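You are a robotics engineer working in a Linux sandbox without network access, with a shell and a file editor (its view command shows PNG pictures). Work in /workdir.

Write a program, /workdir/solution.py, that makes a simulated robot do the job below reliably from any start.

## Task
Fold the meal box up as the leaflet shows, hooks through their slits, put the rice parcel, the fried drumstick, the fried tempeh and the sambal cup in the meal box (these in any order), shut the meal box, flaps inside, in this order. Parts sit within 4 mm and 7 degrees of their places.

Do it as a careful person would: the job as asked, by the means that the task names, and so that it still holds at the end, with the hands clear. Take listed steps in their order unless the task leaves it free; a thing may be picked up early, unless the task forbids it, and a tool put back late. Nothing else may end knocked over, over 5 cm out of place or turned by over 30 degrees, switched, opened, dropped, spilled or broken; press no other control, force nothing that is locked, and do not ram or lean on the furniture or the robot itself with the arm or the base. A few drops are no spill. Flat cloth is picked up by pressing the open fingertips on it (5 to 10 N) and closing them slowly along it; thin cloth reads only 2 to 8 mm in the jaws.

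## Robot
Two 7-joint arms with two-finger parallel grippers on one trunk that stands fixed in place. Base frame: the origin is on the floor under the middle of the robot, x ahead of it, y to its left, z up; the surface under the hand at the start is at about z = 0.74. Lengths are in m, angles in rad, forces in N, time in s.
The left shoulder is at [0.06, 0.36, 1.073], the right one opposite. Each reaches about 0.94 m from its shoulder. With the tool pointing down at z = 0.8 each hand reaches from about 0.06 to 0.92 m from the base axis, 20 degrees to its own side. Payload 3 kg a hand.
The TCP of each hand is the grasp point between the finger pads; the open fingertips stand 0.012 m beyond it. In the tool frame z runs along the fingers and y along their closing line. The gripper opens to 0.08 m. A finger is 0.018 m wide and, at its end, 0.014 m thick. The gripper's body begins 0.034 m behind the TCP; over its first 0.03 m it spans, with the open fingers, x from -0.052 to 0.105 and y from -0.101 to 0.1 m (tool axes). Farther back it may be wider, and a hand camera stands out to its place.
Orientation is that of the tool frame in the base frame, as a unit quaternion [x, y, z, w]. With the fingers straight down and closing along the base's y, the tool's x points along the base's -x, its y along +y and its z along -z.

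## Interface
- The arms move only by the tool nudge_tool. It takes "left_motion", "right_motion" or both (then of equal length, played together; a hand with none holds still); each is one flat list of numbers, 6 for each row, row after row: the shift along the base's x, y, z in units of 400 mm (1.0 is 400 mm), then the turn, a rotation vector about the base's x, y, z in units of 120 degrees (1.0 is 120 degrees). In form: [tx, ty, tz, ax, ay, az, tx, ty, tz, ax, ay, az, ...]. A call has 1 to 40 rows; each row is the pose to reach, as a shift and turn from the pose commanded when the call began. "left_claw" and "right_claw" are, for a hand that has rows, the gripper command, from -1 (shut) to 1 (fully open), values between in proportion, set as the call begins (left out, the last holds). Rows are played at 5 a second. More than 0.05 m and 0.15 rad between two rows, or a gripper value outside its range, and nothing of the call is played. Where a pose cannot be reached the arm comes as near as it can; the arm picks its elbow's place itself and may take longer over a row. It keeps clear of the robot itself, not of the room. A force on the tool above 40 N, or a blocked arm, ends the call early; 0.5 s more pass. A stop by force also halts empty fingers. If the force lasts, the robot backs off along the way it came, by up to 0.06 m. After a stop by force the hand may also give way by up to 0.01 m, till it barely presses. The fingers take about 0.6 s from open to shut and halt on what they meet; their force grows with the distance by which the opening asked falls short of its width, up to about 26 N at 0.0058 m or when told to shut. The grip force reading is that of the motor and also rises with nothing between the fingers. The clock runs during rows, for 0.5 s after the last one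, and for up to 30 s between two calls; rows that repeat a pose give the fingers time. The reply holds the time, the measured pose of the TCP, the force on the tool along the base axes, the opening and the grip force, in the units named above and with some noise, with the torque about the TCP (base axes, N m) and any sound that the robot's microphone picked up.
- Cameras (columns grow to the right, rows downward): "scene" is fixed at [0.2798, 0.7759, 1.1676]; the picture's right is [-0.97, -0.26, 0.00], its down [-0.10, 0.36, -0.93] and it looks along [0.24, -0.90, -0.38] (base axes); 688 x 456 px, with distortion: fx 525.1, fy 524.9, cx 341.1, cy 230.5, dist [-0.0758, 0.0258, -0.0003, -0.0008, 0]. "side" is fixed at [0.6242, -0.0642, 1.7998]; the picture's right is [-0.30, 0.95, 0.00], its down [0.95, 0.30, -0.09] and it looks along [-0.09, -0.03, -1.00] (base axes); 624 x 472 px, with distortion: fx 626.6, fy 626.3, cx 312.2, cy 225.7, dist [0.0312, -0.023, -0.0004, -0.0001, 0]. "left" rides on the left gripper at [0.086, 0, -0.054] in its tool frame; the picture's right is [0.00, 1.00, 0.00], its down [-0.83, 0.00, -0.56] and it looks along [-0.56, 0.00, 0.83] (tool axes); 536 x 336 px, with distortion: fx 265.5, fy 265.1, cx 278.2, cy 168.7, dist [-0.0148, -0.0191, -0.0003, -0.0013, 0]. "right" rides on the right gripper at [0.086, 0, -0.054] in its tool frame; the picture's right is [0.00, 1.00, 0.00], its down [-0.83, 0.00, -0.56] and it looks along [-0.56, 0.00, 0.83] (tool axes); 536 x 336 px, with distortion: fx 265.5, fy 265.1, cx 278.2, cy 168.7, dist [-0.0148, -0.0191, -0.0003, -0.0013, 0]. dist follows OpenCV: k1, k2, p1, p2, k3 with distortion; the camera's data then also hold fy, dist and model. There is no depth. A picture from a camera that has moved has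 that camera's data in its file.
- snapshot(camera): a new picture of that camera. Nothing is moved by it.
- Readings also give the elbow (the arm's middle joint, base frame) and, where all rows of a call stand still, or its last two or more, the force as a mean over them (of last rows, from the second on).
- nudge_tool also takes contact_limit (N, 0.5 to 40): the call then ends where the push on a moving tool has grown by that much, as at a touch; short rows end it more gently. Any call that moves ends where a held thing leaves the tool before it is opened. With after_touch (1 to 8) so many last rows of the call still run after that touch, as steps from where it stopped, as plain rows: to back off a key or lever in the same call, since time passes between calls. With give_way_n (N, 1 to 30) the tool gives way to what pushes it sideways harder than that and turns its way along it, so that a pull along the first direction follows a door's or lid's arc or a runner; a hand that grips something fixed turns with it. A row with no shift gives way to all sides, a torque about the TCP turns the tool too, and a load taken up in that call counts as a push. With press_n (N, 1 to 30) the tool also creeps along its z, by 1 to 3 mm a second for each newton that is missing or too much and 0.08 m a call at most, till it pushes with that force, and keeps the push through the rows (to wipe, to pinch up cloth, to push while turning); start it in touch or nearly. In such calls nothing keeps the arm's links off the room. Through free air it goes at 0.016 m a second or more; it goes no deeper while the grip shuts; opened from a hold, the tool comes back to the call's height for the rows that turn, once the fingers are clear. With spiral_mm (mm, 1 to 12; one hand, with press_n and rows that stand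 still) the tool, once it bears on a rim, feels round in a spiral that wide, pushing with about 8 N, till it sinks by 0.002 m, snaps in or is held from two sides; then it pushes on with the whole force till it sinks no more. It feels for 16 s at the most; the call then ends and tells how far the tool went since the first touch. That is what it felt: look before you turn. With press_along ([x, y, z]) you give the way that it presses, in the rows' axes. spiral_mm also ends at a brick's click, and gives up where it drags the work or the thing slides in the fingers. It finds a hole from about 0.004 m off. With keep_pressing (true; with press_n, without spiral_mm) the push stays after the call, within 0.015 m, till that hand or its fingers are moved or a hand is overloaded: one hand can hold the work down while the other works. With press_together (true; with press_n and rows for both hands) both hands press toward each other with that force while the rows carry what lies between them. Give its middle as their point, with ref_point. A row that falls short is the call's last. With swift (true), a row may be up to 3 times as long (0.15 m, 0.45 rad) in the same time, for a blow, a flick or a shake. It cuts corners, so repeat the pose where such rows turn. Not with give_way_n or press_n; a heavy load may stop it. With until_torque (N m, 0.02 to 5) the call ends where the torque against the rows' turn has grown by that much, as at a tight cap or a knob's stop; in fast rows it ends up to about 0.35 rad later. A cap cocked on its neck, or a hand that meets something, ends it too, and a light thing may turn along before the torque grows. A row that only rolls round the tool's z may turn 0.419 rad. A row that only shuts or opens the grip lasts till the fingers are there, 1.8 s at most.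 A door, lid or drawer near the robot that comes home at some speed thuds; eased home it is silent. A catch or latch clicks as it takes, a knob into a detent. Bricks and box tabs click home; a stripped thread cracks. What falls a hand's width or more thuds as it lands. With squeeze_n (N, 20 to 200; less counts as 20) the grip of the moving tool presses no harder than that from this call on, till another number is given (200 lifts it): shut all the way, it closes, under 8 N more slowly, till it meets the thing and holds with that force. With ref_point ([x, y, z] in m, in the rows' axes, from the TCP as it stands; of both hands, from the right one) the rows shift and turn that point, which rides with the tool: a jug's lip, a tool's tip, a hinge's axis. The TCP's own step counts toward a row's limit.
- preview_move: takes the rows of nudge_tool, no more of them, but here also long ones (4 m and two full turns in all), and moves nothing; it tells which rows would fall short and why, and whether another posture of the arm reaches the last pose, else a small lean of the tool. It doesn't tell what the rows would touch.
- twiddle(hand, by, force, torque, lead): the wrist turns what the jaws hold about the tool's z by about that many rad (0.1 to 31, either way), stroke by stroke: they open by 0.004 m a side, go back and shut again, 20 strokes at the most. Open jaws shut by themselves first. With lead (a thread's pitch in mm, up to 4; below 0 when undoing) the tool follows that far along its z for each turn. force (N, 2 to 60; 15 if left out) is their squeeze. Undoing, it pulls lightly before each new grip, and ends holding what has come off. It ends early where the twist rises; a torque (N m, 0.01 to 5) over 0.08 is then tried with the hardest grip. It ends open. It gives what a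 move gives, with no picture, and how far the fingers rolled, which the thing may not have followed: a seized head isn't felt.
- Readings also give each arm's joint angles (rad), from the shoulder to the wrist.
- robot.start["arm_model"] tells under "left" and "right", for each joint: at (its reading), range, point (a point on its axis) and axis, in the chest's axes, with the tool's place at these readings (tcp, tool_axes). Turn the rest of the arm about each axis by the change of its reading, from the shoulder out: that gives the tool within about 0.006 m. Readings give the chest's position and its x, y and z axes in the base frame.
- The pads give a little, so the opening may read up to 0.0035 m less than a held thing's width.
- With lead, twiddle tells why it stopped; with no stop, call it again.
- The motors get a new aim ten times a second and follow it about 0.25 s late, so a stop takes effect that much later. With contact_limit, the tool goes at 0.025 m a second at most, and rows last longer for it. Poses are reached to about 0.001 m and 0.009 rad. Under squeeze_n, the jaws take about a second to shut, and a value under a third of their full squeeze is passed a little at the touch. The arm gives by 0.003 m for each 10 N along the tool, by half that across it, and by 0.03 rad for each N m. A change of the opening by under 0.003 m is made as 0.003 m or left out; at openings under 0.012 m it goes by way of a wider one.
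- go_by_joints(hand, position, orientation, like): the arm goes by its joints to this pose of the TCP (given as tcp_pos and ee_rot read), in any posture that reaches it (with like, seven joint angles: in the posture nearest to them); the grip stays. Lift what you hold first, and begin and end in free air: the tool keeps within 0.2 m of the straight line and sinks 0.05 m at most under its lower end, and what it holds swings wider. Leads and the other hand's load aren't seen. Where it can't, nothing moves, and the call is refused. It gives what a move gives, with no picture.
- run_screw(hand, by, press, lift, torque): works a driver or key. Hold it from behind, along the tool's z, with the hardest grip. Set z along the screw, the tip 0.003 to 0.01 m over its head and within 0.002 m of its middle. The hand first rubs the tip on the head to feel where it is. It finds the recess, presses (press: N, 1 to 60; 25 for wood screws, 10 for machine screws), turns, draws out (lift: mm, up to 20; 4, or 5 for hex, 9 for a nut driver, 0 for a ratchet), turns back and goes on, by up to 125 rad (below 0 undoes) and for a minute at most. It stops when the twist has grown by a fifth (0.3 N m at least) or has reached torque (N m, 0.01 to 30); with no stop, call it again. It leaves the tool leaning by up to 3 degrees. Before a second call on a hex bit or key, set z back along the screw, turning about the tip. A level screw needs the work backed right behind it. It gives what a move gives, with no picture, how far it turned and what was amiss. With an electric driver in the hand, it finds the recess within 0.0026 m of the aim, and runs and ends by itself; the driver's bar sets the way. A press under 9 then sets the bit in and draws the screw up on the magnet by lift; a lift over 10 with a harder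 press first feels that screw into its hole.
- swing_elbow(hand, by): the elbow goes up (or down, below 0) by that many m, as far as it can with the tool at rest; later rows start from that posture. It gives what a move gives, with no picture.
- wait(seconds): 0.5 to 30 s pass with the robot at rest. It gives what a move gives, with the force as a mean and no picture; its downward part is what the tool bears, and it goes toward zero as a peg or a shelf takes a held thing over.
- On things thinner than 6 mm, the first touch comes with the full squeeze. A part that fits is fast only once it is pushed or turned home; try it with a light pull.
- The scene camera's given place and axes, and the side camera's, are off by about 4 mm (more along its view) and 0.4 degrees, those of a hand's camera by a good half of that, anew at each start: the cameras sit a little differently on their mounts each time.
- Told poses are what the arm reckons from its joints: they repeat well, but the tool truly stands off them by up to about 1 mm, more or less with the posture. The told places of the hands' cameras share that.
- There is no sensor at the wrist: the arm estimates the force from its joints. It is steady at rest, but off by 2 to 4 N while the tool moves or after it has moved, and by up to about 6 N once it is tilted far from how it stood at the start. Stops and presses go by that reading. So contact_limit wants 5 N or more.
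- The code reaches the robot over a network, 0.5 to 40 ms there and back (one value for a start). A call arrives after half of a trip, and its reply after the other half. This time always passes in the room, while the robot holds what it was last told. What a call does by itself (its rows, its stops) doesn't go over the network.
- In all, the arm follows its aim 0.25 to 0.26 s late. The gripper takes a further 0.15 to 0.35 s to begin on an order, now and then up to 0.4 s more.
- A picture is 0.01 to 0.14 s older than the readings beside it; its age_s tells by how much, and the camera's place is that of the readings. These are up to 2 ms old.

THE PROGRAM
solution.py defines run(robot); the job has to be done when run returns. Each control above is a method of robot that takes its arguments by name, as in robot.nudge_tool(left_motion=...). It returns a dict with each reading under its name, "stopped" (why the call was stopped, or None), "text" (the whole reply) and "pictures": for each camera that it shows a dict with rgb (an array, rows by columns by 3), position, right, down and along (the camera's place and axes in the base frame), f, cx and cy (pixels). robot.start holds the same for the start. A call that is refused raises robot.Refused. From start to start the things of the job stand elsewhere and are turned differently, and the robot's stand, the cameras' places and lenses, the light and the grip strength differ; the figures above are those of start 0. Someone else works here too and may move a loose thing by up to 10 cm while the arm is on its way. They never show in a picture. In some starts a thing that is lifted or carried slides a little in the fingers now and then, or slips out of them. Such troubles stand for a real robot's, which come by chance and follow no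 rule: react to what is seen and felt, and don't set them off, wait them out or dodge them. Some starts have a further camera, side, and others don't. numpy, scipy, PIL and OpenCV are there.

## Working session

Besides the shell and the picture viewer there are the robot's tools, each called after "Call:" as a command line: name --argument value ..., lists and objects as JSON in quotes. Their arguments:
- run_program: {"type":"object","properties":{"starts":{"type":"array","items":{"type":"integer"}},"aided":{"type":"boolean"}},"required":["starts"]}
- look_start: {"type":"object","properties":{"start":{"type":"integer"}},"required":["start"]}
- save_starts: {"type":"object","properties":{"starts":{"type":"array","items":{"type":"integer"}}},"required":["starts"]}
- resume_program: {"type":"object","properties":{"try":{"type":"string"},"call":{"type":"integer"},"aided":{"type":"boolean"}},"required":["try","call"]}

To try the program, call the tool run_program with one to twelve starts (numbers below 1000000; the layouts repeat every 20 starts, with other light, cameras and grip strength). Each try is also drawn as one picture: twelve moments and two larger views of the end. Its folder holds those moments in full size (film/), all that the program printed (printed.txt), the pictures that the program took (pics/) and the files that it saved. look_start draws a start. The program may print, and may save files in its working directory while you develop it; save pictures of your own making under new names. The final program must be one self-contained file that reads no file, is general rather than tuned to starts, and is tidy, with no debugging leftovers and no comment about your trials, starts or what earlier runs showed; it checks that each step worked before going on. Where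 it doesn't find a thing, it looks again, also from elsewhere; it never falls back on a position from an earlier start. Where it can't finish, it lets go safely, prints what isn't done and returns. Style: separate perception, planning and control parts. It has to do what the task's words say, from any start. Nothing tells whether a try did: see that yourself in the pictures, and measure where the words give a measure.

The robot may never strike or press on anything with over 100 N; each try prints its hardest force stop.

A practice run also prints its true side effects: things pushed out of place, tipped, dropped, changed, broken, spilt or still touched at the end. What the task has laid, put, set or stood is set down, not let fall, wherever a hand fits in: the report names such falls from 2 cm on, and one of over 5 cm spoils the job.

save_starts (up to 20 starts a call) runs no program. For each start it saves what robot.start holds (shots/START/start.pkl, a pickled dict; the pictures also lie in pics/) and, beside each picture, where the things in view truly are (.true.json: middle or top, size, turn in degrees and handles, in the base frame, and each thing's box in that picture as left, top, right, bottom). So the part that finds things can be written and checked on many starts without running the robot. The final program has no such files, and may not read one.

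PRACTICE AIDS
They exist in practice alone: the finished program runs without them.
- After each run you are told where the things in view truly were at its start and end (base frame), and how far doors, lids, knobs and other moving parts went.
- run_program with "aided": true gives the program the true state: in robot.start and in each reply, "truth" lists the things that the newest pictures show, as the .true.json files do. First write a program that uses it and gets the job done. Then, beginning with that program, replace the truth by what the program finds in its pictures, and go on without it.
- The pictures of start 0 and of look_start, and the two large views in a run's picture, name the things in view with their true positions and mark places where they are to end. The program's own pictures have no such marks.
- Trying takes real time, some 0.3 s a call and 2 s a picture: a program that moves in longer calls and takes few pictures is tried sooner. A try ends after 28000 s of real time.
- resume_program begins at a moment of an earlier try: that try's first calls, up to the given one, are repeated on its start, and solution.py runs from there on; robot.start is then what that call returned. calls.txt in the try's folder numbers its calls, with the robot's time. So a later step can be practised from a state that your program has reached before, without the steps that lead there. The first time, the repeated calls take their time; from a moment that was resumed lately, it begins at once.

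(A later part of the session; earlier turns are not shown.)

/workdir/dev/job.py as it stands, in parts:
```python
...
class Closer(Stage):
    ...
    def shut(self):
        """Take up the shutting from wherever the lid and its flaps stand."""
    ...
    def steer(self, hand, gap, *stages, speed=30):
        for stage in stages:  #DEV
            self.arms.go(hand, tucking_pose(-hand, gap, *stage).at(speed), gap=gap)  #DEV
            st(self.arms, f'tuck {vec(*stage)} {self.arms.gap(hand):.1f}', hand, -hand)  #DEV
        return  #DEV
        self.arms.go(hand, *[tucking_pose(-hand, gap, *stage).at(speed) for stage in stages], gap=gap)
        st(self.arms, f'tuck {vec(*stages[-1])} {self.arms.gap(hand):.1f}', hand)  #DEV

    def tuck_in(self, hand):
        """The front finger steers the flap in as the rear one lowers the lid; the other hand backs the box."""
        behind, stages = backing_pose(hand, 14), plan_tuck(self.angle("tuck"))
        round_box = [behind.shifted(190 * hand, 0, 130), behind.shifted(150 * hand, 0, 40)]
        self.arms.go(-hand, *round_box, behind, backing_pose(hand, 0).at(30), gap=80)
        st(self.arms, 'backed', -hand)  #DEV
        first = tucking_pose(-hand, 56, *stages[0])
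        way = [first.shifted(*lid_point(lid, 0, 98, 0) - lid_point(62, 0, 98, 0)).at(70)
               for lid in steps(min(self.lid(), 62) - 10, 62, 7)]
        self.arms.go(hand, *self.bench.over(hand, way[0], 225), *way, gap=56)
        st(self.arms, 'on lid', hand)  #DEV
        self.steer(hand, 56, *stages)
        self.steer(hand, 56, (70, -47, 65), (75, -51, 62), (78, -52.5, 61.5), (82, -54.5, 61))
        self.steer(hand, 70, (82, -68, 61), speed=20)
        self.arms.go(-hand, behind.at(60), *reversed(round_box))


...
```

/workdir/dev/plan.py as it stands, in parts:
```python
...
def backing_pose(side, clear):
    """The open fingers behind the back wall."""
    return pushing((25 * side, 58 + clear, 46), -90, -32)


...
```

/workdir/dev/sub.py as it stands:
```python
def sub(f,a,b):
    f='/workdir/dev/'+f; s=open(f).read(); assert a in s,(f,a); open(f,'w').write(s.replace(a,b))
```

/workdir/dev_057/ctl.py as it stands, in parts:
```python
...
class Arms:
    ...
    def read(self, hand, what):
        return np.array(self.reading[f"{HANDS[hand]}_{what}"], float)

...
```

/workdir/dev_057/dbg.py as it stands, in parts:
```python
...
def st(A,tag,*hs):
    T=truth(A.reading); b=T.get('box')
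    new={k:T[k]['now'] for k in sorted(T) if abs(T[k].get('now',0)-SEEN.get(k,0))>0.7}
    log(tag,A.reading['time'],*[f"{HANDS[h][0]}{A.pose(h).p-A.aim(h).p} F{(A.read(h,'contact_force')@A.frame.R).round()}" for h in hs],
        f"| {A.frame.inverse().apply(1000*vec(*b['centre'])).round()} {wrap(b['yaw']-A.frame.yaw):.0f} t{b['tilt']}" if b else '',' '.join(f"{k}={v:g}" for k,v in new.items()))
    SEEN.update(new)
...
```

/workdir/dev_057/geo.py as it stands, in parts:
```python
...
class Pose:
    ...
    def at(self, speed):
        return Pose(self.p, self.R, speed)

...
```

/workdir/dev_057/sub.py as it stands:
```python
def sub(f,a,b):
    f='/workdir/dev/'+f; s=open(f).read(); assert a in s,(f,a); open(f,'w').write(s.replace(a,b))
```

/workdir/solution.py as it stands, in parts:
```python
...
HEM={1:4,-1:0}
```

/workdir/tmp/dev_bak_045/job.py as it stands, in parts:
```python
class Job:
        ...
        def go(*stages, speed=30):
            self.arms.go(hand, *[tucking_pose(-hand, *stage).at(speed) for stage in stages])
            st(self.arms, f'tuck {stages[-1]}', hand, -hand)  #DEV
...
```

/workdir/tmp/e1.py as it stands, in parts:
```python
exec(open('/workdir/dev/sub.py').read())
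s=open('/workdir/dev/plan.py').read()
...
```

```bash
cd /workdir && cat > tmp/e2.py <<'E'
exec(open('/workdir/dev/sub.py').read())
a='''        self.arms.go(-hand, *round_box, behind, backing_pose(hand, 0).at(30), gap=80)
        st(self.arms, 'backed', -hand)  #DEV
'''
sub('job.py',a,'')
sub('job.py','''        self.steer(hand, 56, *stages)
''',a+'''        self.steer(hand, 56, *stages)
''')
sub('job.py','(70, -47, 65), (75, -51, 62), (78, -52.5, 61.5), (82, -54.5, 61)','(70, -47, 66), (75, -51, 63), (78, -52.5, 62.5), (82, -54.5, 62)')
E
python3 tmp/e2.py; python3 dev/mk.py 'HEM={1:4,-1:0}'; dev/K T=20,21,22,23,24 | cut -c1-120 | head -12;  python3 dev/mk.py 'HEM={1:4,-1:0}' 057_start120@20
```

```text
L0 e340 at [470.   0.] slides 1 t627
    24 arms -2.00 (23, 5, 6) t616
L1 e340 at [470. -10.] slides 1 t649
    24 arms -2.00 (23, 5, 6) t638
L2 e440 at [545. -15.] slides 2 t660
    24 arms -2.00 (23, 5, 6) t650
L3 e340 at [470.   0.] slides 1 t628
    24 arms -2.00 (23, 5, 6) t617
L4 e340 at [470.   0.] slides 2 t677
    24 arms -2.00 (23, 5, 6) t667
L5 e440 at [555.   0.] slides 2 t658
    24 arms -2.00 (23, 5, 6) t648
resume /workdir/runs/057_start120 409 676.8 s wait
```

Call:
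resume_program --try "057_start120" --call 409 --aided true

```text
start 120: the program ran to its end; ended at 827 s after 117 calls; force stops 0; side effects: none; picture: runs/058_start120/film.png
truly, at the start (base frame, m): meal box middle [0.578, -0.066, 0.741], turned 86.0 degrees; rice parcel middle [0.56, -0.395, 0.76], turned 132.0 degrees; meal box inside top [0.578, -0.066, 0.741], turned 86.0 degrees; fried drumstick middle [0.51, 0.307, 0.759], turned 94.0 degrees; fried tempeh middle [0.601, 0.321, 0.753], turned 80.0 degrees; sambal cup middle [0.626, -0.327, 0.757], turned 136.0 degrees; yellow tray middle [0.536, 0.32, 0.746], turned 86.0 degrees; meal box left wall middle [0.57, -0.183, 0.741], turned to 0.0 degrees (shut 90.0, open 0.0); meal box back right hook middle [0.511, 0.074, 0.741], turned to 0.0 degrees (shut 90.0, open 0.0); meal box front left hook middle [0.645, -0.206, 0.741], turned to 0.0 degrees (shut 90.0, open 0.0); meal box back left hook middle [0.493, -0.196, 0.741], turned to 0.0 degrees (shut 90.0, open 0.0); pink tray middle [0.588, -0.366, 0.746], turned 136.0 degrees; meal box front left corner tab middle [0.656, -0.181, 0.741], turned to 0.0 degrees (shut 90.0, open 0.0); meal box right wall middle [0.586, 0.051, 0.741], turned to 0.0 degrees (shut 90.0, open 0.0); meal box back left corner tab middle [0.486, -0.169, 0.741], turned to 0.0 degrees (shut 90.0, open 0.0); meal box front right hook middle [0.663, 0.063, 0.741], turned to 0.0 degrees (shut 90.0, open 0.0)
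truly, at the end (base frame, m): meal box middle [0.458, -0.006, 0.741], turned -84.0 degrees; meal box right lid wing middle [0.468, -0.091, 0.788], turned to 90.7 degrees (shut 90.0, open 0.0); meal box left lid wing middle [0.451, 0.08, 0.788], turned to 91.3 degrees (shut 90.0, open 0.0); meal box right wall middle [0.467, -0.093, 0.77], turned to 90.8 degrees (shut 90.0, open 0.0); meal box left wall middle [0.449, 0.082, 0.77], turned to 89.6 degrees (shut 90.0, open 0.0); meal box back right corner tab middle [0.506, -0.091, 0.768], turned to 90.3 degrees (shut 90.0, open 0.0); meal box front right corner tab middle [0.427, -0.099, 0.768], turned to 89.7 degrees (shut 90.0, open 0.0); meal box back left corner tab middle [0.489, 0.088, 0.768], turned to 89.8 degrees (shut 90.0, open 0.0); meal box front left corner tab middle [0.409, 0.08, 0.768], turned to 89.6 degrees (shut 90.0, open 0.0); meal box lid middle [0.459, -0.005, 0.798], turned to 90.8 degrees (shut 90.0, open 0.0); meal box tuck flap middle [0.402, -0.011, 0.784], turned to 86.9 degrees (shut 90.0, open 0.0); meal box back wall middle [0.516, 0.0, 0.769], turned to 89.3 degrees (shut 90.0, open 0.0); meal box front wall middle [0.4, -0.011, 0.769], turned to 89.3 degrees (shut 90.0, open 0.0); yellow tray middle [0.536, 0.32, 0.746], turned 86.0 degrees; pink tray middle [0.588, -0.366, 0.746], turned 136.0 degrees; leaflet middle [0.868, -0.121, 0.873], turned -87.0 degrees
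truly, parts that move: meal box left wall turns from 90 (shut) to 0 (open) degrees: 0 at the start, 0 to 168.8 on the way, 89.6 at the end; meal box back right hook turns from 90 (shut) to 0 (open) degrees: 0 at the start, -0.2 to 172 on the way, 84.3 at the end; meal box front left hook turns from 90 (shut) to 0 (open) degrees: 0 at the start, 0 to 172 on the way, 88 at the end; meal box back left hook turns from 90 (shut) to 0 (open) degrees: 0 at the start, -0.2 to 172 on the way, 87.9 at the end; meal box front left corner tab turns from 90 (shut) to 0 (open) degrees: 0 at the start, -0.2 to 90.7 on the way, 89.6 at the end; meal box right wall turns from 90 (shut) to 0 (open) degrees: 0 at the start, 0 to 167.7 on the way, 90.8 at the end; meal box back left corner tab turns from 90 (shut) to 0 (open) degrees: 0 at the start, -0.2 to 125 on the way, 89.8 at the end; meal box front right hook turns from 90 (shut) to 0 (open) degrees: 0 at the start, -0.1 to 172 on the way, 87.6 at the end
The meal box is folded, filled and shut.
```

```bash
cd /workdir && dev/L | cut -c1-190 | sed 's/ [BF][RL]T=[0-9]*\/[0-9]*//g' | head -70
```

```text
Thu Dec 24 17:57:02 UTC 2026
== /workdir/runs/058_start120
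== 20 fold in the left wing 677.8
LOOK2 682.3 lr [449.1  -4.3] -87.1 a0.70 err[-0.7  0.1] 0.7 LID=-1/0
pinched 1.20 686.0 r[-0.3  0.2 -0.1] F[-0.  1.  0.] | [ 1. -0.  1.] 0 t0 BLT=90.1 BRH=84.3 BRT=90.6 BW=90.4 FRH=87.6 LID=-1.3 LWG=33.8 RW=90.9 RWG=34.7
by wing 689.9 l[-0.3  0.4  0.1] F[-0. -2.  2.] r[-0.1  0.3 -0.1] F[-0.  2. -0.] | [1. 1. 1.] 0 t0 BLH=88 FLH=88 FLT=90.1 LW=89.6
slot 16.1 692.6 l[-0.3 -0.2  0.2] F[-0. -2.  0.] r[ 0.1  0.5 -0.1] F[ 1.  2. -0.] | [2. 1. 1.] 0 t0 LID=-0.4 LWG=126
hem 5.0 0.5 694.2 l[-0.   0.6  0.6] F[-0. -1.  2.] r[ 0.2  0.4 -0.1] F[ 1.  1. -0.] | [2. 2. 1.] 0 t0 LWG=166.2
open 695.7 l[-0.4  0.8  0.5] F[ 0. -2.  2.] r[-0.1  0.3 -0.2] F[-1.  1. -1.] | [2. 1. 1.] 0 t0 LWG=91.4
LOOK4 701.8 lr [450.   -5.1] -86.5 a0.66 err[-0.9  0. ] 0.6 LID=-2/-0 TF=3/0 LWG=86/91
== 21 fold in the right wing 701.8
LOOK6 704.7 lr [450.   -5.1] -86.5 a0.65 err[-0.9  0. ] 0.6 LID=-2/-0
pinched 1.20 708.5 l[ 0.3  0.2 -0. ] F[ 1. -2.  1.] | [ 1. -0.  1.] -0 t0 LID=-2 TF=3.7
by wing 712.2 r[-0.2  0.6 -0.9] F[-1. -1.  2.] l[ 0.2  0.3 -0. ] F[-0. -2.  1.] | [1. 1. 1.] -0 t0 FRT=90.1 LID=-0.1 TF=3
slot 16.1 714.9 r[-0.6  0.3  0. ] F[-1. -0.  3.] l[-0.   0.5 -0.1] F[-1. -1.  0.] | [1. 2. 1.] -0 t0 RWG=133.1
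hem 2.4 22.5 716.0 r[ 2.   0.3 -0.3] F[ 4. -1.  4.] l[-1.   0.4 -0.2] F[-5. -1.  1.] | [-1.  1.  1.] -0 t0 RWG=172
open 717.4 r[-0.3  0.2 -0.2] F[-2. -0.  3.] l[ 0.3  0.1 -0.1] F[-0. -1.  1.] | [1. 1. 1.] -0 t0 RWG=90.8
LOOK8 723.4 lr [450.7  -4.9] -86.4 a0.66 err[-1.2 -0.2] 0.3 LID=-1/-0 TF=6/1 RWG=91/91
== 22 crease the tuck flap 723.4
LOOK10 726.2 lr [450.6  -5.1] -86.4 a0.65 err[-0.9 -0.3] 0.3 LID=-1/-0
pinched 1.20 730.1 l[-0.3  0.3  0.1] F[ 1. -0.  3.] | [1. 1. 1.] 0 t0 LID=-1.5 TF=5.7
rolled 734.0 l[0.6 0.3 0.4] F[ 0.  2. -1.] | [ 1. 20.  2.] 0 t1 FW=90 LID=7.6 TF=80.6
LOOK12 742.5 lr [463.1  -4. ] -85.4 a0.63 err[-1.  -0.9] 0.1 LID=-0/1 TF=39/35
== 23 bend the lid forward 742.5
lid bent 749.0 l[-0.2  0.1  0.5] F[ 1. -1.  3.] | [ 1. -1.  1.] 0 t0 LID=64.9 TF=34.9
LOOK14 754.4 lr [462.8  -4.2] -85.1 a0.66 err[-0.7  0.9] 0.3 LID=32/32 TF=35/35
== 24 shut the lid with its flaps inside 754.4
on lid 759.5 l[0.2 0.6 0.2] F[-2. -2.  3.] | [ 1. -1.  1.] 0 t0 LID=61.1
backed 764.8 r[-0.6  0.6 -0. ] F[ 1. -1.  0.] | [ 1. -1.  1.] 0 t0 
tuck [ 62.  -82.1 120.7  12. ] 55.9 765.5 l[0.1 0.2 0.6] F[ 0. -3.  2.] r[-0.6  0.6 -0. ] F[ 1. -1.  0.] | [ 1. -1.  1.] 0 t0 
tuck [ 62.  -68.1 113.7  12. ] 56.6 766.6 l[ 0.7 -0.5  1.4] F[ 0. -5.  5.] r[-0.6  1.   0.2] F[1. 1. 0.] | [1. 0. 1.] 0 t0 LID=60.4 TF=36.5
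tuck [ 62.  -67.9 109.4  12. ] 56.4 767.3 l[0.3 0.2 1.2] F[-0. -4.  5.] r[-0.5  1.1  0.2] F[ 1.  2. -0.] | [1. 0. 1.] 0 t0 TF=46.8
tuck [ 62.  -67.1 105.1  12. ] 56.4 768.1 l[0.  0.3 0.6] F[ 1. -4.  3.] r[-0.6  1.   0.2] F[1. 2. 1.] | [1. 0. 1.] 0 t0 TF=55.2
tuck [ 62.  -65.6 101.   12. ] 56.4 768.8 l[-0.6 -0.2  0.8] F[-0. -3.  2.] r[-0.7  1.   0.2] F[1. 1. 1.] | [-0.  0.  1.] -1 t0 TF=62.2
tuck [ 62.  -63.5  97.2  12. ] 56.4 769.5 l[-0.2 -0.1  0.8] F[-2. -2.  2.] r[-0.7  1.   0.2] F[1. 1. 1.] | [-0.  0.  1.] 0 t0 TF=69.6
tuck [ 62.  -60.8  93.7  12. ] 57.1 771.0 l[-0.2  0.9  1.7] F[-0. -1.  6.] r[-0.4  0.6 -0. ] F[ 1. -2. -1.] | [ 1. -1.  1.] 0 t0 LID=58.1 TF=73.8
   !! stopped in row 1 (left hand): the held thing left the tool; the commanded pose is now the measured one
tuck [ 62.  -57.7  90.7  12. ] 57.1 773.1 l[-0.3 -1.   1.6] F[-0. -6.  6.] r[-0.1  0.9  0.3] F[ 1.  2. -2.] | [1. 0. 1.] 0 t0 LID=59.6 TF=76.9
tuck [ 62.  -54.1  88.2  12. ] 56.9 773.8 l[-0.  -0.5  2.5] F[-3. -6.  6.] r[0.  0.9 0.6] F[ 1.  2. -2.] | [1. 0. 1.] 0 t0 TF=86.7
tuck [ 62.  -50.1  86.4  12. ] 56.6 774.5 l[ 0.2 -0.4  2.4] F[-1. -4.  6.] r[0.2 1.  0.7] F[ 1.  2. -1.] | [1. 0. 1.] 0 t0 LID=58.8 TF=96.5
tuck [ 62.  -45.9  85.1  12. ] 56.4 775.2 l[ 0.5 -0.8  2.6] F[ 0. -5.  6.] r[0.2 1.1 0.7] F[ 1.  2. -1.] | [1. 0. 1.] 0 t0 TF=104.7
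   !! stopped in row 2 (left hand): the held thing left the tool; the commanded pose is now the measured one
tuck [ 70. -47.  66.] 56.2 777.7 l[0.2 0.3 1.3] F[ 1. -3.  5.] r[-0.3  0.7 -0.3] F[ 2.  1. -0.] | [ 1. -1.  1.] 0 t0 LID=68.1 TF=113
tuck [ 75. -51.  63.] 56.4 778.4 l[0.1 0.2 0.7] F[ 2. -1.  4.] r[ 0.2 -0.8 -0.2] F[ 2. -1. -0.] | [ 1. -2.  1.] 0 t0 LID=72.8
tuck [ 78.  -52.5  62.5] 56.4 779.1 l[-0.3  0.4 -0. ] F[ 2. -2.  3.] r[ 0.1 -0.5 -0.1] F[ 2. -1. -0.] | [ 1. -2.  1.] 0 t0 LID=76.6 TF=111.7
tuck [ 82.  -54.5  62. ] 57.1 779.9 l[-0.3  0.7  2. ] F[-0. -3.  6.] r[ 0.2 -0.5 -0. ] F[ 2. -1. -0.] | [ 1. -2.  1.] 0 t0 LID=78.4 TF=107.8
tuck [ 82. -68.  61.] 70.3 780.8 l[-0.4  0.8  0.2] F[-1.  1.  3.] r[ 0.1 -0.6 -0.2] F[ 2. -1. -0.] | [ 0. -4.  1.] 0 t0 BW=89.4 LID=80.9 TF=93.1
tuck [ 85. -68.  61.] 70.1 784.0 l[0.1 0.2 0.9] F[ 2. -2.  3.] r[ 0.5 -0.6 -0. ] F[ 2. -1. -0.] | [ 1. -5.  1.] 0 t0 LID=83.4 TF=92.2
tuck [ 88.  -68.   60.5] 70.1 784.7 l[-0.1 -0.2 -0.4] F[ 1. -2.  2.] r[ 0.6 -0.7 -0. ] F[ 2. -1. -0.] | [ 1. -5.  1.] 0 t0 FW=89.3 LID=88.3 TF=89.2
tuck [ 90.3 -68.   60. ] 70.1 785.4 l[0.  0.1 0.2] F[ 0. -2.  1.] r[ 0.6 -0.7 -0. ] F[ 2. -1. -0.] | [ 1. -5.  1.] 0 t0 LID=90.8 TF=87
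LOOK16 790.0 lr [459.7  -5. ] -83.9 a0.78 err[-0.8  1.8] 0.5 LID=90/91 TF=70/87
== 24 shut the lid with its flaps inside RETRY 790.0
on lid 794.4 l[ 0.1 -0.7 -0.7] F[-0. -0.  1.] | [ 1. -2.  1.] -1 t0 
backed 799.7 r[0.1 0.4 0.2] F[ 2.  0. -0.] | [ 1. -2.  1.] -0 t0 
tuck [ 62.  -80.1 109.   12. ] 56.2 800.4 l[ 0.2 -0.3 -0.3] F[ 1. -1. -0.] r[0.  0.3 0.2] F[ 2.  0. -0.] | [ 1. -2.  1.] -0 t0 
tuck [ 62.  -66.1 102.   12. ] 56.2 801.5 l[-0.4  0.5 -0.1] F[ 1. -1.  1.] r[-0.1  0.3  0.2] F[ 2. -0. -0.] | [ 1. -2.  1.] -0 t0 
tuck [ 62.  -64.   97.9  12. ] 56.2 802.2 l[ 0.2  0.4 -0.5] F[ 0. -1.  2.] r[-0.1  0.4  0.2] F[ 2. -0. -0.] | [ 1. -2.  1.] -0 t0 
tuck [ 62.  -61.3  94.3  12. ] 56.2 802.9 l[-0.1 -0.  -0.1] F[-1. -0.  0.] r[-0.1  0.3  0.2] F[ 2. -0.  0.] | [ 1. -2.  1.] -0 t0 
tuck [ 62.  -58.1  91.1  12. ] 56.2 803.6 l[ 0.2  0.4 -0.3] F[1. 1. 2.] r[-0.2  0.3  0.2] F[ 2. -0.  0.] | [ 1. -2.  1.] -0 t0 
tuck [ 62.  -54.4  88.4  12. ] 56.2 804.3 l[ 0.3 -0.  -0.4] F[ 0. -1.  2.] r[-0.1  0.3  0.2] F[ 2. -0.  0.] | [ 1. -2.  1.] -0 t0 
tuck [ 62.  -50.3  86.4  12. ] 56.2 805.0 l[-0.3 -0.1 -0.4] F[ 0. -1.  1.] r[-0.1  0.3  0.2] F[ 2. -0.  0.] | [ 1. -2.  1.] -0 t0 
tuck [ 62.  -45.9  85.1  12. ] 56.2 805.7 l[ 0.1  0.2 -0.1] F[-0. -2.  1.] r[-0.1  0.2  0.2] F[ 1. -0.  0.] | [ 1. -2.  1.] -0 t0 
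tuck [ 70. -47.  66.] 56.2 806.6 l[ 0.3 -0.1 -0.6] F[-1. -1.  1.] r[-0.1  0.2  0.2] F[ 2. -0.  0.] | [ 1. -2.  1.] -0 t0 
tuck [ 75. -51.  63.] 56.2 807.3 l[ 0.1 -0.2 -0.6] F[ 0. -1.  1.] r[-0.1  0.3  0.2] F[ 2. -0.  0.] | [ 1. -2.  1.] -0 t0 
tuck [ 78.  -52.5  62.5] 56.2 808.1 l[-0.1  0.1 -0.8] F[ 1. -1.  2.] r[-0.1  0.4  0.2] F[ 2. -0.  0.] | [ 1. -2.  1.] -0 t0 
tuck [ 82.  -54.5  62. ] 56.2 808.8 l[ 1.1  0.2 -0.3] F[-0. -2.  0.] r[0.  0.2 0.3] F[ 2. -0. -0.] | [ 1. -2.  1.] -0 t0 
tuck [ 82. -68.  61.] 70.1 810.2 l[ 0.   0.2 -0.1] F[-0. -2.  1.] r[0.  0.3 0.2] F[ 1. -0.  0.] | [ 1. -2.  1.] -0 t0 
tuck [ 85. -68.  61.] 70.1 813.4 l[ 0.6 -0.1 -0.3] F[-1. -1.  2.] r[-0.   0.3 -0.1] F[ 1. -1. -0.] | [ 1. -2.  1.] -0 t0 
tuck [ 88.  -68.   60.5] 70.1 814.1 l[-0.4  0.2 -0.3] F[ 0. -0.  2.] r[ 0.1  0.4 -0.2] F[ 1. -1. -1.] | [ 1. -2.  1.] -0 t0 
tuck [ 90.3 -68.   60. ] 70.1 814.8 l[-0.2 -0.1 -0.3] F[ 1. -1.  2.] r[-0.   0.4 -0.2] F[ 1. -0. -1.] | [ 1. -2.  1.] -0 t0 
```

```bash
cd /workdir
tail -6 runs/058_start120/log.txt | cut -c1-220; sed -n 1,300p dev/see.py
```

```text
tuck [ 88.  -68.   60.5] 70.1 814.1 l[-0.4  0.2 -0.3] F[ 0. -0.  2.] r[ 0.1  0.4 -0.2] F[ 1. -1. -1.] | [ 1. -2.  1.] -0 t0 
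tuck [ 90.3 -68.   60. ] 70.1 814.8 l[-0.2 -0.1 -0.3] F[ 1. -1.  2.] r[-0.   0.4 -0.2] F[ 1. -0. -1.] | [ 1. -2.  1.] -0 t0 
LOOK18 820.5 lr [459.   -5.2] -83.6 a0.78 err[-0.7  1. ] 0.6 LID=90/91 TF=70/87 BRT=89/90 FRT=89/90 BLT=89/90 FLT=89/90
end 820.5 | [ 1. -1.  1.] -0 t0 
end+30 827.0 | [ 1. -1.  1.] -0 t0 
END 827.0 LID=90.8 TF=86.9 RW=90.8 RWG=90.7 BW=89.3 BRT=90.3 BRH=84.3 FRT=89.7 FRH=87.6 LW=89.6 LWG=91.3 FW=89.3 BLT=89.8 BLH=87.9 FLT=89.6 FLH=88
# ======================================================================================
# Perception
# ======================================================================================

MAP_CELL = 2
MAP_X, MAP_Y = np.arange(200, 1000, MAP_CELL), np.arange(-800, 800, MAP_CELL)
LIGHT, NAVY, ORANGE, BACKGROUND = range(4)
DIRECTIONS = 8


def block(xs, ys, heights):
    """The corners of a block in the tool frame, with its heights taken from the fingertips."""
    return [(x, y, TIP - height) for x in xs for y in ys for height in heights]


def hand_blocks(gap, whole):
    """Convex pieces that cover the fingers, or the whole hand."""
    fingers = [block((-11, 11), (s * gap / 2 - 2 * s, s * (gap / 2 + 16)), (-1,))
               + block((-12, 12), (s * gap / 2 - 2 * s, s * (gap / 2 + 30)), (36, 46)) for s in (1, -1)]
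    body = [block((-32, 32), (-103, 103), (45, 115)), block((-55, 110), (-18, 18), (56, 100)),
            block((-60, 60), (-60, 60), (110, 270))]
    return fingers + body if whole else fingers


class View:
    """A hand camera's picture, freed of distortion, and which of its pixels the robot leaves clear."""

    def __init__(self, hand, picture, mounts, robot_parts):
        self.hand, self.mounts = hand, mounts
        axes = np.column_stack([picture[axis] for axis in ("right", "down", "along")])
        self.told = Pose(1000 * np.array(picture["position"]), Rotation.from_matrix(axes).as_matrix())
        self.lens = vec((picture["f"], 0, picture["cx"]), (0, picture.get("fy", picture["f"]), picture["cy"]),
                        (0, 0, 1))
        rgb = np.asarray(picture["rgb"], np.float32)
        maps = cv2.initUndistortRectifyMap(self.lens, vec(*picture.get("dist", [0] * 5)), None, self.lens,
                                           rgb.shape[1::-1], cv2.CV_32F)
        self.rgb = cv2.GaussianBlur(cv2.remap(rgb, *maps, cv2.INTER_LINEAR), (0, 0), 0.6)
        clear = cv2.remap(np.ones(rgb.shape[:2], np.uint8), *maps, cv2.INTER_NEAREST)
        for part in robot_parts:
            clear[self.silhouette([part]) > 0] = 0
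        self.clear = cv2.erode(clear, np.ones((7, 7)), borderValue=0)

    @property
    def pose(self):
        return self.told @ self.mounts[self.hand]

    def project(self, points):
        seen = self.pose.inverse().apply(points) @ self.lens.T
        return seen[..., :2] / np.maximum(seen[..., 2:], 5)

    def rays(self, pixels):
        return np.insert(pixels, 2, 1, axis=-1) @ np.linalg.inv(self.lens).T @ self.pose.R.T

    def on_level(self, pixels, z):
        rays = self.rays(pixels)
        return self.pose.p + rays * (z - self.pose.p[2]) / np.minimum(rays[..., 2:], -1e-3)

    def silhouette(self, convex_parts):
        image = np.zeros(self.rgb.shape[:2], np.uint8)
        for part in convex_parts:
            hull = cv2.convexHull(np.round(16 * self.project(part)).astype(np.int32))
            cv2.fillConvexPoly(image, hull, 1, shift=4)
        return image

    def as_map(self, image, level=TABLE):
        """An image of this view laid out on the table, with rows along MAP_X and columns along MAP_Y."""
        cells = np.column_stack([(0, MAP_CELL, 0), (MAP_CELL, 0, 0), vec(MAP_X[0], MAP_Y[0], level) - self.pose.p])
        to_picture = self.lens @ self.pose.R.T @ cells
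        laid = cv2.warpPerspective(image, to_picture, (len(MAP_Y), len(MAP_X)),
                                   flags=cv2.INTER_LINEAR | cv2.WARP_INVERSE_MAP)
        rows, columns = np.ogrid[:len(MAP_X), :len(MAP_Y)]
        laid[to_picture[2, 0] * columns + to_picture[2, 1] * rows + to_picture[2, 2] < 5] = 0
        return laid

    @cached_property
    def edge_maps(self):
        """For each direction, how much each cell of the table's map speaks for an edge near it, or against."""
        plan = cv2.GaussianBlur(self.as_map(self.rgb), (0, 0), 1)
        slope_x, slope_y = np.gradient(plan, axis=(0, 1))
        usual = np.sqrt(cv2.blur(np.sum(slope_x ** 2 + slope_y ** 2, axis=2), (11, 11)) + 2)
        clear, maps = self.as_map(self.clear), []
        for angle in np.arange(DIRECTIONS) * 180 / DIRECTIONS:
            across = np.linalg.norm(slope_x * float(cos(angle)) + slope_y * float(sin(angle)), axis=2)
            along = np.linalg.norm(slope_y * float(cos(angle)) - slope_x * float(sin(angle)), axis=2)
            sharp = cv2.dilate(np.clip((across - along) / (0.5 + usual), 0, 1), np.ones((3, 3)))
            maps.append(np.pad((cv2.blur(sharp, (3, 3)) - 0.25) * clear, 1))
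        return maps

    @cached_property
    def colours(self):
        """Hue, saturation and value, with the grey of the table and the robot taken as neutral."""
        smooth = cv2.GaussianBlur(self.rgb, (0, 0), 0.8)
        grey = (smooth.min(axis=2) > 0.7 * smooth.max(axis=2)) & (smooth.min(axis=2) > 40)
        cast = np.median(smooth[grey] / smooth[grey].mean(axis=1, keepdims=True), axis=0) if grey.any() else 1
        return cv2.split(cv2.cvtColor(smooth / cast / 255, cv2.COLOR_RGB2HSV))

    def coloured(self, hues, saturation):
        hue, strength, value = self.colours
        return ((hue - hues[0]) % 360 < hues[1] - hues[0]) & (strength > saturation) & (value > 0.08) & (self.clear > 0)


def read_at(image, pixels):
    flat = np.clip(pixels, -9, 9999).astype(np.float32).reshape(len(pixels), -1, 2)
    return cv2.remap(image, flat, None, cv2.INTER_LINEAR).reshape(pixels.shape[:-1] + image.shape[2:])


def trace_blank():
    """Points round all panels and slits, as rows of panel number, x, y and outward direction; and a chart of
    the flat blank that tells the panel at each square millimetre."""
    points, chart = [], np.full((600, 600), len(PANELS), np.uint8)
    for number, panel in enumerate(PANELS.values()):
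        for loop, sense in [(panel.outline, 1)] + [(slit, -1) for slit in panel.slits]:
            cv2.fillPoly(chart, [np.round(loop[:, ::-1] + 300).astype(np.int32)], number if sense > 0 else len(PANELS))
            for a, b in zip(loop, np.roll(loop, -1, axis=0)):
                length = np.linalg.norm(b - a)
                normal = vec(b[1] - a[1], a[0] - b[0]) / length
                normal *= sense * np.sign(normal @ (a - loop.mean(axis=0)))
                count = int(length // 3.5)
                points += [(number, *(a + (b - a) * (k + 0.5) / count), *normal) for k in range(count)]
    return np.array(points), chart


RIM, CHART = trace_blank()


class Box:
    """Where the box is believed to be, and how far each crease is believed to be folded."""

    def __init__(self, frame, angles):
        self.frame, self.angles = frame, angles

    def moved(self, x=0, y=0, yaw=0):
        return Box(flat_pose(self.frame.p[0] + x, self.frame.p[1] + y, TABLE, self.frame.yaw + yaw), self.angles)

    def folded(self, angles):
        return Box(self.frame, {**self.angles, **angles})

    @cached_property
    def placements(self):
        poses = [self.frame @ pose for pose in panel_poses(self.angles).values()]
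        return np.array([pose.R for pose in poses]), np.array([pose.p for pose in poses])

    def place(self, panels, flat_points):
        turns, shifts = self.placements
        return np.einsum("nij,nj->ni", turns[panels], flat_points) + shifts[panels]

    def seen_from(self, point):
        """A point in each panel's own frame."""
        turns, shifts = self.placements
        return np.einsum("pi,pij->pj", point - shifts, turns)

    def first_hit(self, origin, rays):
        """The number of the panel that each ray meets first; one past the last panel for none."""
        eyes, rays = self.seen_from(origin)[:, None], rays @ self.placements[0]
        reach = (CARD / 2 - eyes[..., 2]) / (rays[..., 2] + 1e-9)
        cells = np.clip(np.round(eyes + reach[..., None] * rays) + 300, 0, 599).astype(int)
        hit = (CHART[cells[..., 0], cells[..., 1]] == np.arange(len(PANELS))[:, None]) & (reach > 0)
        return np.where(hit.any(axis=0), np.where(hit, reach, np.inf).argmin(axis=0), len(PANELS))


class Edges:
    """The points of the box's edges at which a view should show a change of colour."""

    def __init__(self, view, box, whole=False):
        panel = RIM[:, 0].astype(int)
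        eyes = box.seen_from(view.pose.p)
        outside = [ORANGE if name == "lid" else NAVY for name in PANELS]
        colour = np.append(np.where(eyes[:, 2] > CARD / 2, LIGHT, outside), BACKGROUND)
        cut_shows = np.sum((eyes[panel, :2] - RIM[:, 1:3]) * RIM[:, 3:], axis=1) > 0
        flat = np.column_stack([RIM[:, 1:3], CARD * ((colour[panel] == LIGHT) | (colour[panel] == NAVY) & cut_shows)])
        out = np.insert(RIM[:, 3:], 2, 0, axis=1)
        point = box.place(panel, flat)
        pixel = view.project(point)
        along = view.project(box.place(panel, flat + np.cross(out, (0, 0, 1)))) - pixel
        size = np.linalg.norm(along, axis=1) + 1e-9
        along /= size[:, None]
        normal = along[:, ::-1] * (1, -1)
        normal *= np.sign(np.sum(normal * (view.project(box.place(panel, flat + out)) - pixel), axis=1))[:, None]
        within, beyond = (box.first_hit(view.pose.p, view.rays(pixel + k * normal)) for k in (-2, 2))
        keep = (within == panel) & (colour[beyond] != colour[panel])
        if not whole:
            keep &= read_at(view.clear, pixel) > 0
        self.view, self.panel, self.flat, self.point = view, panel[keep], flat[keep], point[keep]
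        self.pixel, self.along, self.normal = pixel[keep], along[keep], normal[keep]
        self.weight = np.minimum(size[keep], 1)
        self.brightens = ((colour[panel] == NAVY) * 1.0 - (colour[beyond] == NAVY))[keep]

    def contrast(self, offsets):
        """How strongly the colour changes so many pixels out from each point; 1 is a faint edge."""
        if not len(self.pixel):
            return np.zeros((0, len(offsets)))
        centres = (self.pixel[:, None, None] + offsets[:, None, None] * self.normal[:, None, None]
                   + vec(-1.5, 0, 1.5)[:, None] * self.along[:, None, None])
        inner, outer = (read_at(self.view.rgb, centres + k * self.normal[:, None, None]).mean(axis=2) for k in (-1, 1))
        return np.where(self.brightens[:, None] == 0, np.linalg.norm(outer - inner, axis=2) / 10,
                        np.maximum(self.brightens[:, None] * (outer - inner)[..., 0], 0) / 14)

    def support(self):
        """From -1 to 1 for each point, as the picture belies or bears out an edge there."""
        strength = self.contrast(vec(-0.7, 0, 0.7)).max(axis=1) ** 2
        return self.weight * (strength - 1) / (strength + 1)

    def match(self, reach):
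        """How far out from each point the picture's edge lies, and how much that can be trusted."""
        offsets = np.arange(-reach - 1, reach + 1.1, 0.5)
        contrast = ndimage.gaussian_filter1d(self.contrast(offsets), 1, axis=1)
        before, at, after = contrast[:, :-2], contrast[:, 1:-1], contrast[:, 2:]
        merit = at * (at > before) * (at >= after) / (1 + (offsets[1:-1] / reach) ** 2)
        best = np.arange(len(merit)), merit.argmax(axis=1)
        fine = 0.25 * (after - before)[best] / np.maximum((2 * at - before - after)[best], 1e-6)
        trust = self.weight * (merit[best] > 0) * at[best] ** 2 / (at[best] ** 2 + 2)
        return offsets[1:-1][best[1]] + np.clip(fine, -0.5, 0.5), trust

    def shift(self, box, mount=Pose()):
        """How far the points move outward in the picture for another state of the box or the camera's mount."""
        camera = self.view.pose
        points = (camera @ (camera @ mount).inverse()).apply(box.place(self.panel, self.flat))
        return np.sum((self.view.project(points) - self.pixel) * self.normal, axis=1)


def support(views, box):
    return sum(Edges(view, box).support().sum() for view in views)


def agreement(views, box):
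    """From -1 to 1, how well the views bear out this state of the box."""
    return support(views, box) / (20 + sum(Edges(view, box).weight.sum() for view in views))


def search_box(views, box, reach, swing):
    """The best rough place for the box, within reach and swing of where it is believed to be."""
    shifts, found = steps(-reach, reach, 4), []
    for yaw in steps(-swing, swing, 3):
        votes = np.zeros((len(shifts), len(shifts)))
        for view in views:
            edges = Edges(view, box.moved(yaw=yaw), whole=True)
            spots = view.on_level(edges.pixel, TABLE)
            runs = view.on_level(edges.pixel + edges.along, TABLE) - spots
            directions = np.round((heading(runs.T) + 90) * DIRECTIONS / 180).astype(int) % DIRECTIONS
            gains = (view.pose.p[2] - TABLE) / np.maximum(view.pose.p[2] - edges.point[:, 2], 1)
            for spot, direction, gain in list(zip(spots, directions, gains))[::3]:
                if gain < 1.6:
                    rows, columns = (np.clip((spot[k] + gain * shifts - axis[0]) / MAP_CELL + 1.5, 0, len(axis) + 1)
                                     .astype(int) for k, axis in enumerate((MAP_X, MAP_Y)))
                    votes += view.edge_maps[direction][rows][:, columns]
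        row, column = np.unravel_index(votes.argmax(), votes.shape)
        found.append((votes.max(), shifts[row], shifts[column], yaw))
    return box.moved(*max(found)[1:])


def scan_crease(views, box, name, low, high):
    """The box with the one crease at the angle that the views bear out best; in doubt, the believed one."""
    def merit(angle):
        return support(views, box.folded({name: angle})) - min(abs(angle - box.angles[name]) / 15, 1)
    return box.folded({name: max([box.angles[name], *steps(low, high, 140 / PANELS[name].length)], key=merit)})


def small_motion(values):
    return Pose(values[:3], Rotation.from_rotvec(np.radians(values[3:])).as_matrix())


def fit_box(views, box, creases=(), mounts=None):
    """Fit the box's place and the named creases to the edges in the views; with mounts, correct these too."""
    count = 3 + len(creases)
    hands = list(mounts or ())
    doubt = vec(10, 10, 5, *[4] * len(creases), *[2, 2, 3, 0.2, 0.2, 0.2] * len(hands))
    total = np.zeros(len(doubt))

    def changed(step):
        turned = {name: box.angles[name] + by for name, by in zip(creases, step[3:])}
        return box.moved(*step[:3]).folded(turned), dict(zip(hands, map(small_motion, step[count:].reshape(-1, 6))))

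    for reach in (5, 3, 2, 1.5):
        edges = [Edges(view, box) for view in views]
        offset, trust = np.hstack([each.match(reach) for each in edges])
        slopes = np.column_stack([np.hstack([each.shift(trial, moves.get(each.view.hand, Pose())) for each in edges])
                                  for trial, moves in map(changed, 0.01 * np.eye(len(doubt)))]) / 0.01
        step = np.zeros(len(doubt))
        for _ in range(8):
            weighted = slopes.T * trust / (1 + ((offset - slopes @ step) / (0.4 * reach)) ** 2)
            step = np.linalg.solve(weighted @ slopes + np.diag(doubt ** -2), weighted @ offset - total / doubt ** 2)
        total += step
        box, moves = changed(step)
        for hand, move in moves.items():
            mounts[hand] = mounts[hand] @ move
    return box


def locate_box(views, box, doubts, reach=130, swing=36):
    """The state of the box that the views bear out, or None. Doubts gives ranges for creases that may have moved."""
    def refined(guess):
        for name, (low, high) in doubts.items():
            guess = scan_crease(views, guess, name, low, high)
        return fit_box(views, guess, list({"lid": None, **doubts}))

    found = [refined(fit_box(views, box))]
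    if agreement(views, found[0]) < 0.55:
        found.append(refined(fit_box(views, search_box(views, box, reach, swing))))
    best = max(found, key=lambda each: support(views, each))
    return best if agreement(views, best) > 0.2 else None
```

```bash
cd /workdir && for d in runs/057*; do echo -n "${d##*start}: "; grep -h "^END" $d/log.txt | tr ' ' '\n' | grep -E '^..H=' | tr '\n' ' '; echo; done; grep -n "BRH=" runs/057_start120/log.txt | cut -c1-200 | head; echo; sed -n '/^== 5 /,$p' runs/057_start124/log.txt | cut -c1-170 | head -32
```

```text
120: BRH=84.2 FRH=87.5 BLH=87.5 FLH=88 
121: BRH=88.1 FRH=87.7 BLH=87.7 FLH=88.7 
123: BRH=87.5 FRH=87.8 BLH=87.8 FLH=87.7 
124: BRH=-0 FRH=-0 BLH=0.3 FLH=88.2 
127: BRH=88.2 FRH=88.1 BLH=88.3 FLH=88.7 
128: BRH=88.5 FRH=88 BLH=88.2 FLH=87.9 
129: BRH=88.2 FRH=87.9 BLH=86.5 FLH=87.7 
130: BRH=83.6 FRH=87.7 BLH=87.7 FLH=88.7 
131: BRH=87.8 FRH=88.3 BLH=88.7 FLH=88.3 
133: BRH=88 FRH=87.5 BLH=88 FLH=88.6 
135: BRH=87.8 FRH=87.4 BLH=88.5 FLH=91.4 
139: BRH=87.8 FRH=87.8 BLH=89 FLH=87.7 
58:hook 256.0 l[0.1 0.3 1.1] F[-2.  1.  3.] | [-1. -1.  1.] -0 t0 BRH=172
59:LOOK26 261.2 l [481.1  -3.3] 89.5 a0.84 err[ 0.7 -0. ] 0.6 BRH=87/88
62:met 23.8 270.9 l[ 3.3  1.  -0.2] F[9. 2. 3.] | [-1.  1.  1.] -0 t0 BRH=87.4
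66:caught up 0.5 aim 0.5 du -0.9 284.6 l[ 3.1  0.4 -0.3] F[8. 3. 2.] | [-1.  0.  1.] -0 t0 BRH=121.8 RWG=34.8
67:prised 286.7 l[2.9 0.4 2.7] F[ 8.  6. 10.] | [-1. -1.  1.] -0 t0 BRH=80.7 BRT=54.4
69:tab 291.1 l[0.3 0.4 0.1] F[-0.  2.  1.] | [-1. -1.  1.] -0 t0 BRH=84.3 BRT=123.2
274:END 905.1 LID=67 TF=-16.4 RW=90.3 RWG=88.2 BW=88.5 BRT=90 BRH=84.2 FRT=89.4 FRH=87.5 LW=89.5 LWG=86.1 FW=89.6 BLT=89.5 BLH=87.5 FLT=89.3 FLH=88

== 5 fold the front right hook 191.9
LOOK21 200.0 r [476.4   0.4] 89.8 a0.72 err[1.4 0.7] 0.9 
caught up 0.8 aim 0.8 du 0.7 206.1 r[-4.7 -1.9  0.1] F[-9. -0.  3.] | [-1. -1.  1.] -1 t0 LW=91.7
hook 210.0 r[ 0.5 -0.8  1.2] F[1. 0. 6.] | [-1. -1.  1.] -1 t0 FLH=172
LOOK22 214.7 r [477.5  -0.1] 89.8 a0.73 err[0.9 0.5] 0.5 FLH=86/90
== 6 fold the back right hook 214.7
caught up 0.7 aim 0.7 du -0.7 220.8 r[-3.3 -0.9 -0.2] F[-9. -0.  6.] | [-1. -0.  1.] -1 t0 
hook 224.6 r[-0.2 -1.4  0.1] F[-1.  1.  5.] | [-1. -0.  1.] -1 t0 BLH=1
LOOK23 229.3 r [477.7  -0.3] 89.7 a0.75 err[0.7 0.3] 0.8 BLH=61/1
== 6 fold the back right hook RETRY 229.3
hook 235.9 r[ 0.2 -0.5  0. ] F[ 1. -0.  3.] | [-1. -0.  1.] -1 t0 
LOOK24 240.9 r [477.8  -0.4] 89.7 a0.75 err[0.6 0.2] 0.8 BLH=61/0
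== 6 fold the back right hook RETRY 240.9
hook 247.6 r[-0.3 -0.5 -0.2] F[ 2. -1.  5.] | [-1. -0.  1.] -1 t0 
LOOK25 252.6 r [477.8  -0.5] 89.6 a0.74 err[0.4 0.2] 0.8 BLH=61/0
== 6 fold the back right hook RETRY 252.6
hook 259.9 r[0.3 0.1 0.7] F[0. 1. 3.] | [-0. -0.  1.] -1 t0 
LOOK26 264.8 r [477.9  -0.6] 89.7 a0.72 err[1.4 0.2] 0.8 BLH=61/0
end 270.7 | [-0.  1.  1.] -1 t0 FLH=88.2
end+30 276.2 | [-0.  1.  1.] -1 t0 
END 276.2 LID=-0.1 TF=-0 RW=90.9 RWG=0 BW=0 BRT=0.3 BRH=-0 FRT=0.2 FRH=-0 LW=91.6 LWG=0 FW=0.2 BLT=0 BLH=0.3 FLT=0.1 FLH=88.2
```

```bash
cd /workdir && for d in runs/057*; do echo -n "${d##*start}: "; awk '/^== /{t=$2} /^caught/&&(t==5||t==6||t==9||t==10){c=c" "$3"/"$5"/"$7} /^hook/{ok=($0~/H=1[67]/)?"ok":"FAIL"; printf "%s%s %s;", t,c,ok; c=""}' $d/log.txt; echo; done
```

```text
120: 5 0.7/0.7/0.7 ok;6 0.6/0.6/-0.4 ok;9 0.3/0.3/-0.6 ok;10 0.5/0.5/-0.4 0.5/0.0/-0.2 ok;
121: 5 0.6/0.6/-0.5 ok;6 0.7/0.7/-0.9 ok;9 0.6/0.6/-0.4 ok;10 0.5/0.5/-0.6 ok;
123: 5 0.6/0.6/-0.7 ok;6 0.3/0.3/-1.3 ok;9 0.7/0.7/-0.3 ok;10 0.5/0.5/-0.8 ok;
124: 5 0.8/0.8/0.7 ok;6 0.7/0.7/-0.7 FAIL;6 FAIL;6 FAIL;6 FAIL;
127: 5 0.4/0.4/0.8 ok;6 0.5/0.5/0.4 ok;9 0.5/0.5/-1.5 0.5/0.0/-1.4 ok;10 0.5/0.5/-1.7 0.5/-0.1/-1.4 ok;
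128: 5 0.4/0.4/-0.5 0.4/-0.4/-0.5 ok;6 0.4/0.4/-0.0 ok;9 0.1/0.1/-0.9 ok;10 0.1/0.1/-1.7 ok;
129: 5 0.2/0.2/-0.6 0.2/-0.3/-0.8 ok;6 0.3/0.3/-1.4 ok;9 0.9/0.9/-0.5 ok;10 0.7/0.7/-1.3 ok;
130: 5 0.2/0.2/-1.8 ok;6 0.3/0.3/-2.1 ok;9 0.7/0.7/-1.4 ok;10 0.5/0.5/-1.0 ok;
131: 5 0.3/0.3/-0.6 ok;6 0.2/0.2/-1.6 ok;9 0.4/0.4/-2.1 0.4/-0.1/-1.9 ok;10 0.6/0.6/-1.4 ok;
133: 5 0.6/0.6/0.0 0.6/-0.1/-0.4 FAIL;5 0.8/0.8/-0.4 ok;6 0.5/0.5/-0.5 ok;9 0.6/0.6/-1.9 0.6/-0.2/-1.9 ok;10 0.6/0.6/-2.4 ok;
135: 5 0.5/0.5/-0.9 ok;6 0.5/0.5/-1.1 FAIL;6 0.5/0.5/-1.6 ok;9 0.9/0.9/-1.4 0.9/0.3/-1.2 ok;10 0.7/0.7/-1.3 ok;
139: 5 0.2/0.2/0.4 ok;6 0.2/0.2/-0.3 ok;9 0.4/0.4/-0.9 0.4/-0.2/-1.1 ok;10 0.4/0.4/-1.5 ok;
```

```bash
cd /workdir && cat dev/vt.py; cat tmp/show.py; grep -h "^LOOK.* [BF][LR]H=" runs/057*/log.txt runs/053*/log.txt | sed 's/.* \([BF][LR]H=[0-9/-]*\).*/\1/' | cut -c5- | tr '\n' ' '
```

```text
import time,pickle
for f in('geo','see','plan','util'): exec(compile(open(f'/workdir/dev/{f}.py').read(),f'/workdir/dev/{f}.py','exec'))
np.set_printoptions(precision=1,suppress=True,linewidth=200)
CAM=Pose((86,0,-54),np.column_stack([(0,1,0),(-.829,0,-.559),(-.559,0,.829)]))
FLAT={n:0 for n in PANELS}
def mkview(p,hand,mounts,gap=80):
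    told=Pose(1000*np.array(p['position']),np.column_stack([p[a] for a in('right','down','along')])); tcp=told@CAM.inverse()
    return View(hand,p,mounts,[tcp.apply(b) for b in hand_blocks(gap,False)])
def draw(v,box,s=2,crop=True):
    im=cv2.resize(np.clip(v.rgb*(0.6+0.6*v.clear[...,None]),0,255).astype('u1'),None,fx=s,fy=s,interpolation=cv2.INTER_CUBIC); e=Edges(v,box)
    for p,k in zip(e.pixel,e.support()): cv2.circle(im,tuple(np.round(((p+.5)*s-.5)*16).astype(int).tolist()),14,(0,255,0) if k>0 else (255,0,0),-1,cv2.LINE_AA,4)
    if crop and len(e.pixel):
        lo=np.maximum(0,(e.pixel.min(0)-25)*s).astype(int); hi=((e.pixel.max(0)+25)*s).astype(int); im=im[lo[1]:hi[1],lo[0]:hi[0]]
    return im
mkp=lambda t:Pose(t[0],np.array(t[1]))
def runpics(d): return {tuple(np.round(json.load(open(f))['position'],3)):f[:-5]+'.png' for f in glob.glob(d+'/pics/*t.json') if 'true' not in f}
def handpics(d): return [f for f in sorted(glob.glob(d+'/pics/*t.png'),key=lambda f:int(os.path.basename(f).split('_')[0])) if not os.path.basename(f).startswith('000')]
def review(f,v,M):
    parts=[mkp(p).apply(b) for h,(p,g) in v['arms'].items() for b in hand_blocks(g,h!=v['hand'])]
    p=load(f); assert np.abs(p['position']-v['pos']).max()<1e-3,(f,v['t']); return View(v['hand'],p,M,parts)
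def looks(d): return [eval(l) for l in open(d+'/looks.txt')]
def mkbox(b): return b and Box(flat_pose(*b[0],b[1]),b[2])
trace_edge=trace_food=lambda *a:None
def index(d):
    "look number -> (record, picture files); the calibration's is negative"
    out={}; P=handpics(d); ns=[int(l.split()[0][4:]) for l in open(d+'/log.txt') if l.startswith('LOOK')]
    for n,r in zip(ns,looks(d)):
        out[n if len(r['views'])<4 else -n]=(r,P[n-len(r['views']):n])
    return out
def getlook(I,k):
    r,fs=I[k]; M={h:mkp(m) for h,m in r['mounts'].items()}
    return [review(f,v,M) for f,v in zip(fs,r['views'])],mkbox(r['prior']),mkbox(r.get('true')),r['scans']
def recal(I):
    k=[k for k in I if k<0][0]; V,B,T,S=getlook(I,k); M=V[0].mounts
    for h in M: M[h]=Pose()
    for _ in range(2): B=fit_box(V,B,mounts=M)
    return V,B,T,M
exec(open('/workdir/dev/vt.py').read())
d=glob.glob('/workdir/runs/'+sys.argv[1]+'*')[0]; I=index(d); ims=[]; s=float(sys.argv[2]); cols=int(sys.argv[3])
for a in sys.argv[4:]:
    k=int(a.rstrip('lr+')); V,B,T,S=getlook(I,k); F=mkbox(I[k][0]['box']) or B
    for v in V:
        if a.rstrip('+')[-1].isdigit() or HANDS[v.hand][0] in a:
            if '+' in a: im=draw(v,F,s)
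            else:
                px=Edges(v,F,True).pixel; lo=np.maximum(0,px.min(0)-20).astype(int); hi=(px.max(0)+20).astype(int)
                im=cv2.resize((255*(np.clip(v.rgb,0,255)/255)**.65).astype('u1')[lo[1]:hi[1],lo[0]:hi[0]],None,fx=s,fy=s,interpolation=cv2.INTER_CUBIC)
            im=im.copy(); cv2.putText(im,f'{k}{HANDS[v.hand][0]}',(3,14),0,0.5,(255,255,0),1); ims.append(im)
montage(ims,'/workdir/tmp/a.png',cols=cols)
76/89 76/89 87/89 87/88 87/90 1/-0 -0/-0 86/89 86/89 87/89 76/89 76/89 87/89 87/88 86/90 61/1 61/0 61/0 61/0 75/90 76/90 87/89 88/88 86/89 86/89 87/89 87/90 86/89 76/89 76/88 87/89 87/89 87/89 86/89 87/89 87/90 87/90 87/89 87/88 1/0 76/90 76/89 86/89 75/88 89/93 0/0 88/89 86/89 87/89 86/90 86/89 76/88 76/89 86/89 86/89 87/89 87/89 87/90 88/90 86/88 87/89 87/91 76/89 86/89 88/89 86/89 -2/-0 87/89 89/92 75/88 
```

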